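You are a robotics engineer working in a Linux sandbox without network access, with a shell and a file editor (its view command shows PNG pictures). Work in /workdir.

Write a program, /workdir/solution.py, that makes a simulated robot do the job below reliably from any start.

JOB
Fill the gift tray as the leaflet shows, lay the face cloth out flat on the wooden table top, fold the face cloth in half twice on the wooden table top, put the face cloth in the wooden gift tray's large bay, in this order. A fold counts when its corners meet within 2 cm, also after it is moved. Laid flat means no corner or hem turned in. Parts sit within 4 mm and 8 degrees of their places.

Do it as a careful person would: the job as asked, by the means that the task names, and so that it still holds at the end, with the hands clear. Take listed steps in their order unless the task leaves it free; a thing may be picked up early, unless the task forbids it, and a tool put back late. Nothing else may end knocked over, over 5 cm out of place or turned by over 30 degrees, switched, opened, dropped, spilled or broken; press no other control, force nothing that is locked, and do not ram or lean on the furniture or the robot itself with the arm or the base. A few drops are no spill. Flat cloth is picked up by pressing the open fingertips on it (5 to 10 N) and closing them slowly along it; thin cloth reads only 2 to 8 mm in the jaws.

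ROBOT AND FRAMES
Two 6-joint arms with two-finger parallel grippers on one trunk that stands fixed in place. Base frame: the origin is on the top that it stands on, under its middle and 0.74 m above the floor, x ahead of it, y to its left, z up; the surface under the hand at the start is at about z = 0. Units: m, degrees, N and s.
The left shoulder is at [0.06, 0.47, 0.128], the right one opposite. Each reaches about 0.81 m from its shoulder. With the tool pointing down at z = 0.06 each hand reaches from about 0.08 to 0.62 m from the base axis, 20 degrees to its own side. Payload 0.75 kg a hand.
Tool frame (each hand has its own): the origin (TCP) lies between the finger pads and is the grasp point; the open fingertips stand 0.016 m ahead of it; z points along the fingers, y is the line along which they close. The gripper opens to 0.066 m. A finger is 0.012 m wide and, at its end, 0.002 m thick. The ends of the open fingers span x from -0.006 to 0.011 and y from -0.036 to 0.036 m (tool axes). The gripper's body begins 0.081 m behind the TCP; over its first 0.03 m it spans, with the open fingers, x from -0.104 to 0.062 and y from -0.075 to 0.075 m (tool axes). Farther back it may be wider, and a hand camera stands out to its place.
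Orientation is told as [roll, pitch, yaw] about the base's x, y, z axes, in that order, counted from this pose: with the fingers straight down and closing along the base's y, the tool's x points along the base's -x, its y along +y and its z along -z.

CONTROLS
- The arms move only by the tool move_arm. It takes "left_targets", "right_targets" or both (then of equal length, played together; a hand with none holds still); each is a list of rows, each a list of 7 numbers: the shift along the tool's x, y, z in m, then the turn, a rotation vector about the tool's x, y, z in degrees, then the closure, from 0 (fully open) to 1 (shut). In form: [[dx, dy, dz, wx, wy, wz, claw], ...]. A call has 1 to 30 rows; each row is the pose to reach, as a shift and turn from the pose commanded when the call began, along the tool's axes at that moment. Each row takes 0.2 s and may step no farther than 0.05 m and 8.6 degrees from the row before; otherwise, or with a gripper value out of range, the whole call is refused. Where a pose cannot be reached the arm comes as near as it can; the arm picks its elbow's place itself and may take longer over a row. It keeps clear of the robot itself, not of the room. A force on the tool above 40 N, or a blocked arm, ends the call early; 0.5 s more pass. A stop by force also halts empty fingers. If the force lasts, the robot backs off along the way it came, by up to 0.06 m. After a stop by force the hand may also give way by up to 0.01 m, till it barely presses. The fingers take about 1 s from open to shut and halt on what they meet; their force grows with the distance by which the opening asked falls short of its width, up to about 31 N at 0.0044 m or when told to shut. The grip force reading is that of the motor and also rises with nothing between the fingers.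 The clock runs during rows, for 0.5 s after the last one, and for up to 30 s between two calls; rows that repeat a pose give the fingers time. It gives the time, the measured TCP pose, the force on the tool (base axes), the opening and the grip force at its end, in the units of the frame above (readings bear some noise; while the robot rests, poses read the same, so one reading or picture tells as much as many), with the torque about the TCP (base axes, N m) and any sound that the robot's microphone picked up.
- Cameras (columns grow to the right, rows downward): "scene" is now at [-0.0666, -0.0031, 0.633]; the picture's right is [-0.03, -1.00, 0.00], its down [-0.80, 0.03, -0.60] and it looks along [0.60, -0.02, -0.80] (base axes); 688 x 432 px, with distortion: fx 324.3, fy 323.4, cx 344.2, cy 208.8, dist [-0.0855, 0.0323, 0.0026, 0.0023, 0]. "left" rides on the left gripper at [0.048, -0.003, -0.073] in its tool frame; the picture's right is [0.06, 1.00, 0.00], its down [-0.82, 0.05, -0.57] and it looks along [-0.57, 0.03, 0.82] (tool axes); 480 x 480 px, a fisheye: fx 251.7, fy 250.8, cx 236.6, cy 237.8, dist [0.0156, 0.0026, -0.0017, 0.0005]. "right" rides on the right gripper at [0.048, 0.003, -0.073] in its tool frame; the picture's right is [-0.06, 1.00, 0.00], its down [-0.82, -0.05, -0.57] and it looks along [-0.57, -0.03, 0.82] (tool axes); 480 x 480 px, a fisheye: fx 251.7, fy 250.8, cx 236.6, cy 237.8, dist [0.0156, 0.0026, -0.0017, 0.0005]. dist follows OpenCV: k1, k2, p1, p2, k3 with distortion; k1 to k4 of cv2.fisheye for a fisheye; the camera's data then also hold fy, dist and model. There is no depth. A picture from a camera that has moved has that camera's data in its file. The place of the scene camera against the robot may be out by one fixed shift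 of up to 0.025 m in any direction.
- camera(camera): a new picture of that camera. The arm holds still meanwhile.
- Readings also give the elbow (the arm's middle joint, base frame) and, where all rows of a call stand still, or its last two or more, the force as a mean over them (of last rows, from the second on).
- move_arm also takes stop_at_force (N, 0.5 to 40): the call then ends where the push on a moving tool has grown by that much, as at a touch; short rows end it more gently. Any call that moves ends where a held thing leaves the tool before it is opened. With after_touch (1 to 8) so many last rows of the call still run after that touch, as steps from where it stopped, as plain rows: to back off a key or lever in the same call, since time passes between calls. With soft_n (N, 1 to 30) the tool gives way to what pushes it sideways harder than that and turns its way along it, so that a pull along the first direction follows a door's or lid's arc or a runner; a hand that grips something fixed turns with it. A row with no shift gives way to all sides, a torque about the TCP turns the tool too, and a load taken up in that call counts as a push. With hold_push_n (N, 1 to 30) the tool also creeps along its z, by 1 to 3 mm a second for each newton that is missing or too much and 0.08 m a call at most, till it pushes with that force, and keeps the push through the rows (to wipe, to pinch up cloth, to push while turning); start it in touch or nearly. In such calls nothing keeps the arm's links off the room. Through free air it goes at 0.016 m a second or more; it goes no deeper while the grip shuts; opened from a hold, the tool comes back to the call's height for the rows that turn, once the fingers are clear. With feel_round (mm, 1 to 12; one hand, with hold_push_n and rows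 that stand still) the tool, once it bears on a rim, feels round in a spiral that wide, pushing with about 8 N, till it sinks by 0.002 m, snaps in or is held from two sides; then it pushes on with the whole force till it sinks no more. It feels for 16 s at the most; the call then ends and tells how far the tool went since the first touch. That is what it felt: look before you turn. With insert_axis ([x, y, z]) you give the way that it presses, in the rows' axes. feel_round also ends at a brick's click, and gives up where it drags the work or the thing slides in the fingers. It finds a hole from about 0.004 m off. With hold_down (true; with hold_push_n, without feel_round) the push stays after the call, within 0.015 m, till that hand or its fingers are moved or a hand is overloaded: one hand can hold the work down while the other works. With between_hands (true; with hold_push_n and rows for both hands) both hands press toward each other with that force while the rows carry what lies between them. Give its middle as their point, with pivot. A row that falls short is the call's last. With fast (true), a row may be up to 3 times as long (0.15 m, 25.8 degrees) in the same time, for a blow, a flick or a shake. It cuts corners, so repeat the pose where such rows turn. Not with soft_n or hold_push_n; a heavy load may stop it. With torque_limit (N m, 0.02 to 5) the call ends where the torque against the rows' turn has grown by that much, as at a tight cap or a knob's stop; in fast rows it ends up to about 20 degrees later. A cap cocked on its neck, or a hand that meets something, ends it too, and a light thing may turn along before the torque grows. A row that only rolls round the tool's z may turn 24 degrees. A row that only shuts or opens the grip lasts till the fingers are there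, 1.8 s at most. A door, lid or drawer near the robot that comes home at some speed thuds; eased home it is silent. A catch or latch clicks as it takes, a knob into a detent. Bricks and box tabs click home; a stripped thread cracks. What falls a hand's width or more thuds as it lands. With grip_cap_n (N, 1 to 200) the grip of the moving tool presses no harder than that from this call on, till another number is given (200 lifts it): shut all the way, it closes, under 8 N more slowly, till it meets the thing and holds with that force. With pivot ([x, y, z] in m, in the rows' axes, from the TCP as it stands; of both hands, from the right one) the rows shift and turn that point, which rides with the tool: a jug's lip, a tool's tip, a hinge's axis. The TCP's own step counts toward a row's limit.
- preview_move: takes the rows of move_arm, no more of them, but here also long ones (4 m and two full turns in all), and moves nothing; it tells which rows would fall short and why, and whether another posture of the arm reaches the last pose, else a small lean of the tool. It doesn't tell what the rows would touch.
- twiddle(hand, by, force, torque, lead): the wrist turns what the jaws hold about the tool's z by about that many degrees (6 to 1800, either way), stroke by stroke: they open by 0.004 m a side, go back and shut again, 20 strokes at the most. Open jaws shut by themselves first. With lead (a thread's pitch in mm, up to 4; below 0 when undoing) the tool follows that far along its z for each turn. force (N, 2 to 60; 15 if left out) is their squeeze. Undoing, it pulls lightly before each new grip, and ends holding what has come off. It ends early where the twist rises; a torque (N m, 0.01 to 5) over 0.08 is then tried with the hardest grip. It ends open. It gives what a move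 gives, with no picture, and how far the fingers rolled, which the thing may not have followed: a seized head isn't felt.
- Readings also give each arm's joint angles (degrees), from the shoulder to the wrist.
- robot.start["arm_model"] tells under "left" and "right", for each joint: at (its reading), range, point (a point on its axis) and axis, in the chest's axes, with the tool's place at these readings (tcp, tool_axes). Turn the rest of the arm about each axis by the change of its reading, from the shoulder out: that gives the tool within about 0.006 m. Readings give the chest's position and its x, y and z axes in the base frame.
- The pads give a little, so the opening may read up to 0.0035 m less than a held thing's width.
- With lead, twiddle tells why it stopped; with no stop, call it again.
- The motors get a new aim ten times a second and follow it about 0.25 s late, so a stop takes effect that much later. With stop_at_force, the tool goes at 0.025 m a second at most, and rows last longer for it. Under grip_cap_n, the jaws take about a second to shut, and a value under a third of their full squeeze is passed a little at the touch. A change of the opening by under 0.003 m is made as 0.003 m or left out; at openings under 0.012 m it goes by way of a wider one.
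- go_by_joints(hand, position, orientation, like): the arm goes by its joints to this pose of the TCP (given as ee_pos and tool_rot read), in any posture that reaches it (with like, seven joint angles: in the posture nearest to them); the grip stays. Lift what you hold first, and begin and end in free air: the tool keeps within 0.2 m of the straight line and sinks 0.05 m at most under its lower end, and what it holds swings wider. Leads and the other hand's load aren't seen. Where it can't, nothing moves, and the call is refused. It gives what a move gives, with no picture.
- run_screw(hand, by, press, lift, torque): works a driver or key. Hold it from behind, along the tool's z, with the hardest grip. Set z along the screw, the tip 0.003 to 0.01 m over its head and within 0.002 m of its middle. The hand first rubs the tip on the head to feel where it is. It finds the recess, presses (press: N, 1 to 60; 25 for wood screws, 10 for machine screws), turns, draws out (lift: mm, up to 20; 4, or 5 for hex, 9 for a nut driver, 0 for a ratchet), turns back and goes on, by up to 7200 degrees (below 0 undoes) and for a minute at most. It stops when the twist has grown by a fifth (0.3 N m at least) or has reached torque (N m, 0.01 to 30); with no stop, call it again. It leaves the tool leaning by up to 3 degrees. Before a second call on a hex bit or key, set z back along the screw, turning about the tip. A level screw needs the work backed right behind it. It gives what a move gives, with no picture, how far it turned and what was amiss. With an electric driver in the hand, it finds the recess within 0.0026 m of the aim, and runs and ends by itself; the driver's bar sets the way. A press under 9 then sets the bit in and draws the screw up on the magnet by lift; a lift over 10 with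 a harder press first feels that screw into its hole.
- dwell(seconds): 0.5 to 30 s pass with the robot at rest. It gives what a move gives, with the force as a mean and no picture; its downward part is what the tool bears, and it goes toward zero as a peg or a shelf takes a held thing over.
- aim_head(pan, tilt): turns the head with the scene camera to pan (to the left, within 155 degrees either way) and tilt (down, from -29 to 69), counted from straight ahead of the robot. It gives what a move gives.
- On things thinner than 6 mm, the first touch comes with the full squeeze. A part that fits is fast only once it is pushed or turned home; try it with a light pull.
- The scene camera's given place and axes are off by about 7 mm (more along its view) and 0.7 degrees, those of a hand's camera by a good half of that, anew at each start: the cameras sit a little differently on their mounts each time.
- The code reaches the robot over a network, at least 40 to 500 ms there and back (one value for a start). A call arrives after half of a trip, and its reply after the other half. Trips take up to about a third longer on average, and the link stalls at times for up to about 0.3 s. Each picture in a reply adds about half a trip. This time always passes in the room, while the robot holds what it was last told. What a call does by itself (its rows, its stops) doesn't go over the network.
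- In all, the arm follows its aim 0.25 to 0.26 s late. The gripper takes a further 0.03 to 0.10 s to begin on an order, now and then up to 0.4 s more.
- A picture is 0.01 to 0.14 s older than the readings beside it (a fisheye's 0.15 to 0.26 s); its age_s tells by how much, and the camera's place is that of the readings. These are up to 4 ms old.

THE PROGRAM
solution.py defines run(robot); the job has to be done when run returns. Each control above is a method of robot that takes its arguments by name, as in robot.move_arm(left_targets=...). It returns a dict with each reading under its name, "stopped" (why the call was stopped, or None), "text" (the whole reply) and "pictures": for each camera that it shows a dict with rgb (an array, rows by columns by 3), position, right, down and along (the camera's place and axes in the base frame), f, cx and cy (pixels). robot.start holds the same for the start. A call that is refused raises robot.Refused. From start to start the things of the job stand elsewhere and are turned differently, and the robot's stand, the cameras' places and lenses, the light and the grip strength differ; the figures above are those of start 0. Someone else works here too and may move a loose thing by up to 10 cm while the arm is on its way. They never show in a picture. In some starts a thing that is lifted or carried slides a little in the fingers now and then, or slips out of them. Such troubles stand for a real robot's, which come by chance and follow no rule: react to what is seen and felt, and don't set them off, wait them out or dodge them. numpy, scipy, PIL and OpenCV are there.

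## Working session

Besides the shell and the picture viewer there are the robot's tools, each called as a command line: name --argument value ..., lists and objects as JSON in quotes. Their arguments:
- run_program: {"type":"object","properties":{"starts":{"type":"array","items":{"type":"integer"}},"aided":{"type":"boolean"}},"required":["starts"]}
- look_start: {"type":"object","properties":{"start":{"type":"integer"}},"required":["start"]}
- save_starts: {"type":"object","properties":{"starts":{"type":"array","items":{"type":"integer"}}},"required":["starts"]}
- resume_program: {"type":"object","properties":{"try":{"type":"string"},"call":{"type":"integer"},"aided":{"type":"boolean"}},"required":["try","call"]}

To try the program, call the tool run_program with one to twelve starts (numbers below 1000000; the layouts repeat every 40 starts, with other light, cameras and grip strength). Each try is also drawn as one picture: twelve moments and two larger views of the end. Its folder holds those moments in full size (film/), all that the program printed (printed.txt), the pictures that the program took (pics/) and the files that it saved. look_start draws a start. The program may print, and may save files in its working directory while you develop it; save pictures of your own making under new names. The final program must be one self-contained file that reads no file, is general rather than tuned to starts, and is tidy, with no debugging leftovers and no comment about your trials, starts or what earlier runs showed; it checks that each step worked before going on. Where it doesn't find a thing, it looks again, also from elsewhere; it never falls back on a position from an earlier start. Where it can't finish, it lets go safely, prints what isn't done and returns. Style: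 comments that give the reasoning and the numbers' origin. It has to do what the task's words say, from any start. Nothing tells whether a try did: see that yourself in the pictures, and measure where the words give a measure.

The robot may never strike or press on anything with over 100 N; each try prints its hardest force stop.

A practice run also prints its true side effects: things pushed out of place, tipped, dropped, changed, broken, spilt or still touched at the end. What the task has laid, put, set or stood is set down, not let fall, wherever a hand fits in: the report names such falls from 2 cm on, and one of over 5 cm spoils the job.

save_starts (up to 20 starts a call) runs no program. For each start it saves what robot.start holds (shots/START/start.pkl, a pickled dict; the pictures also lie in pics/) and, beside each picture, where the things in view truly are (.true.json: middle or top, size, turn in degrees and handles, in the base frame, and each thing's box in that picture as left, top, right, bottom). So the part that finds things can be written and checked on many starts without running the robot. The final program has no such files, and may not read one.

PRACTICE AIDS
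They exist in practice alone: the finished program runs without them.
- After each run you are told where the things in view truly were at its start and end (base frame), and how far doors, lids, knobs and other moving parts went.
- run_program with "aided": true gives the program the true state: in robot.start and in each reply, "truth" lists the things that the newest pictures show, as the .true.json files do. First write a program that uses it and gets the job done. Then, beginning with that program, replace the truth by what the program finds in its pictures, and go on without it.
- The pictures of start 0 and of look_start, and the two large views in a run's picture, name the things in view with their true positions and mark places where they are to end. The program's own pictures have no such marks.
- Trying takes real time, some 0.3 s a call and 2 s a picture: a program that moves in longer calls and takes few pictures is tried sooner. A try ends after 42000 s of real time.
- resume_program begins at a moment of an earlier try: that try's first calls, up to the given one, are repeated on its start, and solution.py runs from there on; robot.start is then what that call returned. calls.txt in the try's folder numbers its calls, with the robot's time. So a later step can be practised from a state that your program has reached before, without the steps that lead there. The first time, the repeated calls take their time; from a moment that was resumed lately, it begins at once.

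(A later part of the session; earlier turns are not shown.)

```bash
cd /workdir; wc -l src/*.py; ls runs | tail -15
```

```text
   162 src/a_geom.py
   345 src/b_fit.py
    98 src/c_things.py
   286 src/d_arm.py
   108 src/dbgtools.py
   152 src/dev0.py
   119 src/e_cal.py
    20 src/exp.py
   418 src/f_parts.py
   158 src/g_outline.py
   371 src/h_cloth.py
    28 src/i_run.py
  2104 src/prog.py
  4369 total
088_start6
088_start60
088_start8
089_start55
089_start61
089_start62
089_start63
089_start64
089_start65
089_start66
089_start67
089_start71
089_start72
089_start75
089_start78
```

```bash
cd /workdir; cat src/f_parts.py
```

```text
from e_cal import *
# ----------------------------------------------------------------------------
# Filling the tray, in the leaflet's order: the dish into the oblong pocket, the
# soap onto the dish, the tin into the round pocket, all with their tops up.
# ----------------------------------------------------------------------------
LEAN = 15           # the hand leans back from the leaflet, which stands right behind the parts
GRIP_DEPTH = 0.012  # fingertips below a part's top: they stay clear of the rim that it goes into
GRIP_FORCE = 14     # some twenty times a part's weight, and gentle on the soap
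CARRY_HEIGHT = 0.055    # of a part's foot: just over the tray's walls and the other parts
TURN_HEIGHT = 0.125     # of the TCP: it clears a part that has fallen onto others, or carries one any way up
PAST_MIDDLE = 0.007     # a fallen part is held by its middle; fingertips that stop short would squeeze the tin out
OFF_MIDDLE = 0.018      # so far along a part it may be gripped, where a neighbour leaves no room at its middle
FREE_SPOTS = vec([0.26, 0.03], [0.26, -0.02], [0.34, 0.08])     # on the bare table, where a part can be turned
HAND_BODY = Model([Solid(rectangle(-0.104, 0.062, -0.075, 0.075), -0.111, -0.081, BLACK)], 0.01)    # tool frame


class Part:
    def __init__(self, name, model, size, areas, spot, seat, rim):
        self.name, self.model, self.skin, self.size = name, model, SKINS[model], vec(*size)
        self.width, _, self.height = size
        self.areas = areas                          # of its colour patch, m2
        self.spot, self.seat, self.rim = spot, seat, rim    # its place in the tray; heights of floor and rim there
        self.round = model is TIN
        self.pose = self.last_touched = None        # None while not known


class Filler:
    def __init__(self, body, tray):
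        self.body, self.arm, self.tray = body, body.left, tray
        self.dish, self.soap, self.tin = self.parts = [
            Part('soap dish', DISH, (0.0555, 0.085, 0.032), (0.001, 0.014), OBLONG_POCKET, FLOOR, INSERT_TOP),
            Part('soap', SOAP, (0.043, 0.071, 0.026), (0.0004, 0.008), OBLONG_POCKET, FLOOR + SLATS, FLOOR + 0.032),
            Part('tin', TIN, (0.046, 0.046, 0.034), (0.0003, 0.003), ROUND_POCKET, FLOOR, INSERT_TOP)]
        self.farthest = tray[0, 3] + 0.1    # x of the farthest thing seen: the leaflet stands right behind that
        self.wall = np.inf                  # y of the table's left edge
        self.grips_tried = []               # on fallen parts

    # ---- seeing ----

    def others(self, part=None):
        return [(TRAY, self.tray)] + [(p.model, p.pose) for p in self.parts if p is not part and p.pose is not None]

    def move_tray(self, T):
        for part in [p for p in self.parts if self.in_place(p)]:
            part.pose = T @ np.linalg.inv(self.tray) @ part.pose
        self.tray = T

    def track_tray(self, view, carried=()):
        """Brings the tray's pose up to date, as this very camera sees it."""
        extra = list(carried) + view.fingers
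        rest = self.others()[1:] + extra
        T, share, count = fit_pose(view, TRAY, self.tray, rest, 0.003, 0.4, 1, (6, 4, 2, 2))
        log('   tray %.2f %d' % (share, count), mmdeg(offset(T, self.tray)))  #dbg
        if share < 0.4 or count < 40:
            self.seek_tray(view, extra) or self.seek_tray(self.body.look())
            return False
        self.move_tray(T)
        return True

    def seek_tray(self, view, extra=()):
        """Finds the tray where it was or, if someone has moved it, anywhere in the picture."""
        def on_table(T, rest):
            return fit_pose(view, TRAY, levelled(T), rest, (0.005, 0.005, 0.0005), 0.1, 1, (6, 4, 2, 2))

        T, share, _ = on_table(self.tray, self.others()[1:] + list(extra))
        log('   seek tray %.2f' % share, mmdeg(offset(T, self.tray)))  #dbg
        if share < 0.4:
            T = find_tray(view, extra)
            if T is None:
                return False
            T = on_table(T, list(extra))[0]
            log('NOTE tray moved', mmdeg(offset(T, self.tray)))  #dbg
        self.move_tray(T)
        return True

    def place_of(self, part, near):
        """The part's pose in its place, turned as little as may be from the pose `near`."""
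        base = self.tray @ pose(at(part.spot, part.seat))
        if part is self.soap and self.in_place(self.dish):      # half way to the dish, lest both plays add up
            seen = np.linalg.inv(self.tray) @ self.dish.pose
            base = self.tray @ flat_pose((seen[:2, 3] + part.spot) / 2, part.seat, yaw_of(seen))
        spin = yaw_of(np.linalg.inv(base) @ near)
        return base @ pose(np.zeros(3), turn(UP * (spin if part.round else 180 * round(spin / 180))))

    def in_place(self, part):
        """Seated, with a margin to the 4 mm and 8 degrees that are allowed."""
        if part.pose is None:
            return False
        d = offset(part.pose, self.place_of(part, part.pose))
        return np.linalg.norm(d[:2]) < 0.0032 and abs(d[2]) < 0.0025 and np.linalg.norm(d[3:]) < 5

    def find(self, view, part):
        T, share = search(view, part.model, part.areas, [0] if part.round else range(0, 180, 15),
                          self.others(part) + view.fingers, z=0.006, tilt=6, rise=0.008, where=self.is_near)
        log('find', part.name, '%.2f' % share, None if T is None else mm(T[:3, 3]))  #dbg
        if share < 0.45 or not -0.015 < T[2, 3] < 0.065:
            return None
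        self.farthest = max(self.farthest, T[0, 3])
        return T

    def is_near(self, xy):
        """Whether that is on the table before the arm; what seems to lie beyond is a picture on the leaflet."""
        return xy[0] > 0.13 and xy[1] < self.wall and np.linalg.norm(xy - self.arm.shoulder[:2]) < 0.58

    def survey(self):
        """Looks with the head for the tray and for the upright parts that are not yet in it.  Gives that view."""
        park(self.body, self.arm)
        view = self.body.look()
        self.seek_tray(view)
        for table in blobs(view, view.mask(is_wood), 0, 0.3, 9)[:1]:
            self.wall = table[np.abs(table[:, 0] - self.tray[0, 3]) < 0.15, 1].max()
        log('wall %.3f' % self.wall)  #dbg
        for part in [p for p in self.parts if not self.in_place(p)]:
            part.pose = None
            part.pose = self.find(view, part)
        return view

    def locate(self, part):
        """Finds a lost part in any attitude.  The hand looks from three sides at each patch of its
        colours that the head shows, beginning near where it was touched last, and at that spot too."""
        head = self.survey()
        spots = [] if part.pose is None else [part.pose[:2, 3]]
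        part.pose, level = None, 0.045      # its middle is from 0.013 (on the table) to 0.075 (on the soap) high
        last = self.tray[:2, 3] if part.last_touched is None else part.last_touched
        own = cv2.resize(part.skin.evidence(head, self.others())[..., :-1].max(-1), head.rgb.shape[1::-1])
        spots += [patch.mean(0) for patch in blobs(head, (own > 0.2).astype(np.uint8), level, 0.0002, 0.014)]
        log('locate', part.name, mm(last), [mm(xy) for xy in filter(self.is_near, spots)])  #dbg
        for xy in sorted(filter(self.is_near, spots), key=lambda xy: np.linalg.norm(xy - last))[:4] + [last]:
            views, scenes = [head], [self.others()]
            for yaw in heading(xy - self.arm.shoulder[:2]) + vec(-110, 0, 110):
                # The hand's body stands out by up to 0.13 m: that keeps it off the trunk and the wall.
                station = np.clip(xy - 0.06 * toward(yaw), (0.19, -1), (self.farthest, self.wall - 0.14))
                if self.arm.reaches(pose(at(station, TURN_HEIGHT), down(yaw))):
                    self.travel(pose(at(station, TURN_HEIGHT), down(yaw)), TURN_HEIGHT, opening=FULL_OPENING)
                    views.append(self.body.look(self.arm))
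                    scenes.append(self.others() + views[-1].fingers)
            T, agreement = part.skin.locate(views, scenes, at(xy, level))
            note_located(self, part, views, T, agreement)  #dbg
            if agreement > 0.35 and len(views) > 2 and apply(T, part.skin.middle)[2] > 0.008:
                part.pose = T
                return
        raise Trouble('the %s was not found' % part.name)

    def follow(self, view, part, guess, reach):
        """Fits the part near where it should be.  None if it isn't there."""
        rest = self.others(part) + view.fingers
        spin = 0.01 if part.round else 4
        best = fit_pose(view, part.model, guess, rest, 0.004, 4, spin)
        if best[1] < 0.6:
            spins = [0] if part.round else [0, -12, 12]
            start = match(view, part.model, [guess @ pose(np.zeros(3), turn(UP * a)) for a in spins], rest, reach)[0]
            best = max(best, fit_pose(view, part.model, start, rest, 0.008, 8, 2 * spin, (14, 10, 6, 4, 2, 2)),
                       key=lambda result: result[1])
        log('   see', part.name, '%.2f %d' % best[1:], mmdeg(offset(best[0], guess)), 'tilt %.1f' % tilt_of(best[0])); keep(view, [(part.model, best[0])] + rest, part.name, (0, 1))  #dbg
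        return best[0] if best[1] > 0.45 and best[2] > 20 else None

    # ---- picking ----

    def clearance(self, tool, opening, part):
        """Least gap between the hand and what is around: things, the table, the wall and the leaflet."""
        points = apply(tool, np.vstack([finger_model(opening, -0.025, 0.016).points, HAND_BODY.points]))
        gaps = [s.gaps(apply(np.linalg.inv(T), points)) for model, T in self.others(part) for s in model.solids]
        x, y, z = points.T
        return np.min(gaps + [z, self.wall - y, max(self.farthest, tool[0, 3]) + 0.09 - x])

    def choose_grip(self, part, opening):
        """The tool's pose in the part's frame: across its width, where the fingers have room."""
        outward = heading(part.pose[:3, 3] - self.arm.shoulder)
        grips = []
        spins, shifts = (range(0, 360, 15), [0]) if part.round else ((90, 270), (0, OFF_MIDDLE, -OFF_MIDDLE))
        for spin, shift, lean in itertools.product(spins, shifts, (LEAN, 25, 5)):
            grip = tips_at((0, shift), part.height - GRIP_DEPTH, down(spin, lean, spin))
            tool = part.pose @ grip
            if all(self.arm.reaches(pose(UP * z) @ tool) for z in (0, 0.08)):
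                awkward = (abs(wrap(heading(-tool[:2, 0]) - outward / 2)) + 4 * abs(lean - LEAN) + 100 * (shift != 0)
                           + 0.2 * np.linalg.norm(offset(tool, self.arm.aim)[3:]))
                grips.append((min(self.clearance(tool, opening, part), 0.006) - 0.00004 * awkward, grip))
        if not grips:
            raise Trouble('the %s is out of reach' % part.name)
        return max(grips, key=lambda g: g[0])[1]

    def travel(self, T, height, **options):
        """Up to `height` (of the TCP), across, and down to T."""
        here = self.arm.aim
        return self.body.go(self.arm, pose(UP * max(0, height - here[2, 3])) @ here,
                            pose(UP * max(0, height - T[2, 3])) @ T, T, **options)

    def pick(self, part):
        """Takes the part.  Gives its pose in the tool frame, or None if it wasn't there to be taken."""
        body, arm = self.body, self.arm
        opening = min(part.width + 0.012, FULL_OPENING)
        # Look from 6 cm above, then with the fingertips just over its top, till it lies between them.
        rise = 0.065
        for _ in range(6):
            if rise > 0.05:
                grip = self.choose_grip(part, opening)
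                self.travel(pose(UP * rise) @ part.pose @ grip, 0.10, opening=opening)
            else:
                body.go(arm, pose(rise * part.pose[:3, 2]) @ part.pose @ grip)
                body.settle([arm])
            view = body.look(arm)
            before, part.pose = part.pose, self.follow(view, part, part.pose, 30)
            if part.pose is None:
                part.pose, rise = self.find(view, part), 0.065
                if part.pose is None:
                    return None
                continue
            d = offset(part.pose @ grip, before @ grip)
            if rise < 0.05 and np.linalg.norm(d[:3]) < 0.003 and np.linalg.norm(d[3:]) < 5:
                break
            if np.linalg.norm(d[:3]) < 0.02:
                grip, rise = self.choose_grip(part, opening) if rise > 0.05 else grip, GRIP_DEPTH + 0.012
        else:
            return None
        return self.grasp(part, part.pose @ grip, part.width)

    def grasp(self, part, tool, width):
        """Comes down round the part and shuts the jaws.  Gives its pose in the tool frame, or None."""
        body, arm = self.body, self.arm
        for force in (8, 10):       # the joints' friction can pass for a touch, but hardly twice
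            stopped = body.go(arm, tool, step=0.005, stop_at_force=force)
            if not stopped or np.linalg.norm(offset(arm.pose, tool)[:3]) < 0.004:
                body.grip([arm], 0, grip_cap_n=GRIP_FORCE)
                break
        if not self.holds(width):
            self.let_go(width)
            return None
        held, part.pose = np.linalg.inv(arm.pose) @ part.pose, None
        held[1, 3] -= apply(held, part.skin.middle)[1]      # the jaws have centred it
        return held

    def holds(self, width):
        return abs(self.arm.width - width + 0.001) < 0.004      # the pads give, so it reads a little less

    def let_go(self, width):
        self.body.grip([self.arm], max(width + 0.011, self.arm.width))
        self.body.go(self.arm, pose(UP * 0.05) @ self.arm.pose, step=0.012)

    # ---- placing ----

    def see_held(self, part, held):
        """The held part and the tray in one picture, so that the camera's own errors drop out."""
        if not self.holds(part.width):
            return None
        view = self.body.look(self.arm)
        T = self.follow(view, part, view.tool @ held, 40)
        if T is not None:
            held = np.linalg.inv(view.tool) @ T
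        self.tray_seen = self.track_tray(view, [(part.model, view.tool @ held)])
        return held

    def lower(self, seat):
        """Down to the touch.  The joints' friction scatters the hand by more than the clearance,
        so a part that the rim holds up is stirred about under a light push till it slips in."""
        body, arm = self.body, self.arm
        body.go(arm, seat, step=0.0025, stop_at_force=5, touching=True)
        for angle in (0, 90):
            if arm.pose[2, 3] > seat[2, 3] + 0.0045:
                aside = 0.0035 * at(toward(yaw_of(self.tray) + 90 + angle), 0)
                body.go(arm, *[pose(k * aside + 0.001 * UP) @ seat for k in (1, -1, 0)], step=0.002, touching=True)

    def put(self, part, held):
        """Sets the held part into its place and lets go.  Gives its pose then, or None if it got lost."""
        body, arm = self.body, self.arm
        # It is turned so that the hand ends up facing ahead, as near as the part's symmetry allows.
        ahead = pose(np.zeros(3), down(0, LEAN)) @ held
        bias = vec(0.0005, 0, 0)       # let go by the leaning jaws, a part settles back by about that

        def tool_at(z):
            return pose(bias + UP * (z - part.seat)) @ self.place_of(part, ahead) @ np.linalg.inv(held)

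        z = over = CARRY_HEIGHT + 0.01 * (part is not self.dish)
        hover = part.rim + 0.003
        self.travel(tool_at(over), tool_at(over)[2, 3], step=0.025)
        for _ in range(16):
            held = self.see_held(part, held)
            if held is None:
                return None
            d = offset(arm.pose @ held, self.place_of(part, arm.pose @ held))
            log('put', part.name, mmdeg(d), mm(bias))  #dbg
            if z < hover:
                highest = apply(arm.pose @ held, part.model.solids[0].low)[:, 2].max() - self.tray[2, 3]
                if np.linalg.norm(d[:2]) < 0.005 and highest < part.rim - 0.002:
                    break
                # Caught on the rim, it tips toward the side where there is room.
                tipped = at((arm.pose @ held)[:2, 2] - self.tray[:2, 2], 0)
                bias = np.clip(bias + np.clip(tipped / 0.04, -1, 1) * 0.001, -0.003, 0.003)
            if z == hover and self.tray_seen and np.linalg.norm((d[:3] - bias)[:2]) < 0.0015 and np.linalg.norm(d[3:]) < 2:
                z = part.seat - 0.002       # aimed a little low, to make sure of the touch
                self.lower(tool_at(z))
            else:
                z = hover if self.tray_seen else over
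                body.go(arm, tool_at(z), step=0.012)
                body.settle([arm], 0.001, 5)
        else:
            body.go(arm, pose(-UP * 0.06) @ arm.aim, step=0.004, stop_at_force=5, touching=True)
        part.pose = arm.pose @ held
        self.let_go(part.width)
        view = body.look(arm)
        self.track_tray(view)
        return self.follow(view, part, part.pose, 30)

    # ---- setting a fallen part upright ----

    def ways_to_turn(self, part):
        """Grips on the part, each with its best way down.  Gives a cost, counted in turns that are left to
        do, the tool's pose, the width in the jaws, and the tool's lean and the part's height at the end."""
        for spin in range(0, 360, 15) if part.round else (0, 180):
            x, y, z, middle = (part.pose @ pose(UP * part.height / 2, turn(UP * spin)))[:3].T
            # Which way may be up, how tall the part stands then, and how many turns that is from upright.
            stands = list(zip((z, y, -y, -z, x, -x), part.size[[2, 1, 1, 2, 0, 0]], (0, 1, 1, 2, 2, 2)))
            jaws = [(way, width) for way, width in ((x, part.width), (z, part.height), (-z, part.height)) if abs(way[2]) < 0.72]
            shifts = [0 * y] + [OFF_MIDDLE * y, -OFF_MIDDLE * y] * (not part.round)
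            shifts += [0.013 * UP] * int(not part.round or abs(z[2]) > 0.9)     # a shallow grip, above the tray's wall
            for (closing, width), shift, lean in itertools.product(jaws, shifts, (0, -20, 20, -40, 50)):
                fingers = turn(-lean * closing) @ unit(closing * closing[2] - UP)
                R = np.column_stack([np.cross(closing, fingers), closing, fingers])
                ends = [(left, heading(-up @ R[:, ::-2]), tall) for up, tall, left in stands if abs(up @ closing) < 0.5]
                # Beyond these leans the hand's body would meet the table.
                left, end_lean, tall = min(end for end in ends if -42 < end[1] < 52)
                yield (left + 1.5 * shift.any() + abs(closing[2]) + 0.003 * (abs(lean) + abs(end_lean)),
                       pose(middle + shift + PAST_MIDDLE * fingers, R) @ pose(-FINGERTIP), width, end_lean, tall)

    def plan_turn(self, part):
        """The tool's pose and the jaws' width for the grip, and its pose for setting the part down on
        a free spot, that bring it nearest to upright."""
        def cost(tool, width):      # a millimetre too little room weighs as much as another turn
            if not all(self.arm.reaches(pose(UP * z) @ tool) for z in (0, TURN_HEIGHT - tool[2, 3])):
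                return np.inf
            room = min(self.clearance(tool, min(width + play, FULL_OPENING), part) for play in (0.016, 0.004))
            return 1000 * max(0.003 - room, 0) + 40 * max(0.012 - room, 0) + 0.001 * abs(self.arm.joints(tool)[5])

        def free_radius(xy):        # a leaning hand needs 0.17 m
            return min(0.17, *[np.linalg.norm(apply(T, model.points)[:, :2] - xy, axis=1).min() for model, T in self.others(part)])

        def failures(tool):         # if a part still lies where a like grip was tried, that grip has failed
            return sum(np.linalg.norm(offset(tool, old) / np.repeat((0.01, 25), 3)) < 1 for old in self.grips_tried)

        _, tool, width, lean, tall = min(self.ways_to_turn(part), key=lambda way: way[0] + cost(*way[1:3]) + failures(way[1]))
        if np.isinf(cost(tool, width)):
            raise Trouble('the %s is out of reach' % part.name)
        self.grips_tried.append(tool)
        # Leaning along the arm would straighten the wrist, so the part's width is laid along the arm.
        xy = max(FREE_SPOTS, key=free_radius)
        yaws = heading(xy - self.arm.shoulder[:2]) + vec(90, -90, 90 * (width == part.width))
        middle = apply(np.linalg.inv(tool) @ part.pose, UP * part.height / 2)
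        ends = [pose(at(xy, tall / 2), down(yaw, lean, yaw)) @ pose(-middle) for yaw in yaws]
        log('plan turn', part.name, 'cost %.2f+%.2f' % (_, cost(tool, width)), 'tilt %.0f' % tilt_of(part.pose), 'tool tilt %.0f' % (180 - tilt_of(tool)), 'w', width, 'end lean %.0f' % lean, xy)  #dbg
        return tool, width, min(ends, key=lambda end: cost(end, width))

    def turn_up(self, part):
        """Takes a part that leans or has fallen over, turns it by up to a right angle and sets it down."""
        body, arm = self.body, self.arm

        def go_over(T, rise, **options):      # on the way between two leans the fingers point down
            high = [pose(at(P[:2, 3], TURN_HEIGHT), P[:3, :3]) for P in (arm.aim, T)]
            plumb = [pose(P[:3, 3], down(heading(P[:2, 1]) - 90)) for P in high]
            if body.go(arm, high[0], *plumb, high[1], pose(UP * rise) @ T, step=0.025, **options):
                raise Trouble('the %s could not be turned' % part.name)
            body.settle([arm], 0.0015, 4)

        tool, width, end = self.plan_turn(part)
        top = apply(part.pose, part.model.points)[:, 2].max()
        go_over(tool, top + 0.02 - tips_of(tool)[2], opening=width + 0.016)
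        if self.grasp(part, tool, width) is not None:
            note_part(self, part, 'grasped')  #dbg
            go_over(end, 0.012)
            for force in (6, 7):
                if tips_of(arm.pose)[2] > tips_of(end)[2] + 0.003:
                    body.go(arm, pose(-UP * 0.002) @ end, step=0.003, stop_at_force=force, touching=True)
            note_part(self, part, 'down')  #dbg
            self.let_go(width + 0.005)
        part.pose = None
        go_over(pose(at(tips_of(arm.pose), TURN_HEIGHT), down(heading(arm.aim[:2, 1]) - 90)), 0)

    # ---- the whole ----

    def inspect(self):
        """A look from the hand into the tray, to see whether its parts are still in place."""
        x, y = self.tray[:2, 3]
        self.travel(pose((x - 0.02, y, 0.19), down(0)), 0.19)
        view = self.body.look(self.arm)
        if not any(self.track_tray(view) for _ in range(2)):
            raise Trouble('the gift tray was not found')
        for part in (self.tin, self.soap, self.dish):
            if self.in_place(part) and not (part is self.dish and self.in_place(self.soap)):    # the soap hides the dish
                seen = self.follow(view, part, part.pose, 10)
                log('INSPECT', part.name, None if seen is None else mmdeg(offset(seen, self.place_of(part, seen))))  #dbg
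                # From up here it is seen to some 2 mm and 3 degrees only.
                if seen is None or np.linalg.norm(offset(seen, part.pose) / np.repeat((0.004, 7), 3)) > 1:
                    part.pose = seen

    def handle(self, part):
        """Brings a part whose pose is known one step on: upright, or else into its place."""
        placed = None
        try:
            if tilt_of(part.pose) > 20:
                self.turn_up(part)
            else:
                held = self.pick(part)
                placed = None if held is None else self.put(part, held)
                log('RESULT', part.name, None if placed is None else mmdeg(offset(placed, self.place_of(part, placed))))  #dbg
        finally:
            part.pose, part.last_touched = placed, tips_of(self.arm.pose)[:2]

    def advance(self):
        """Takes the next step that the first missing part needs.  True once none is missing."""
        for part in [p for p in self.parts if not self.in_place(p)][:1]:
            if part.pose is None:
                self.locate(part)
            self.handle(part)
            if all(map(self.in_place, self.parts)):
                self.inspect()
        return all(map(self.in_place, self.parts))

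    def fill(self):
        if not self.body.persist(self.advance, 16):     # without any trouble it takes three steps
            raise Trouble('not in its place: the ' + ', the '.join(p.name for p in self.parts if not self.in_place(p)))
```

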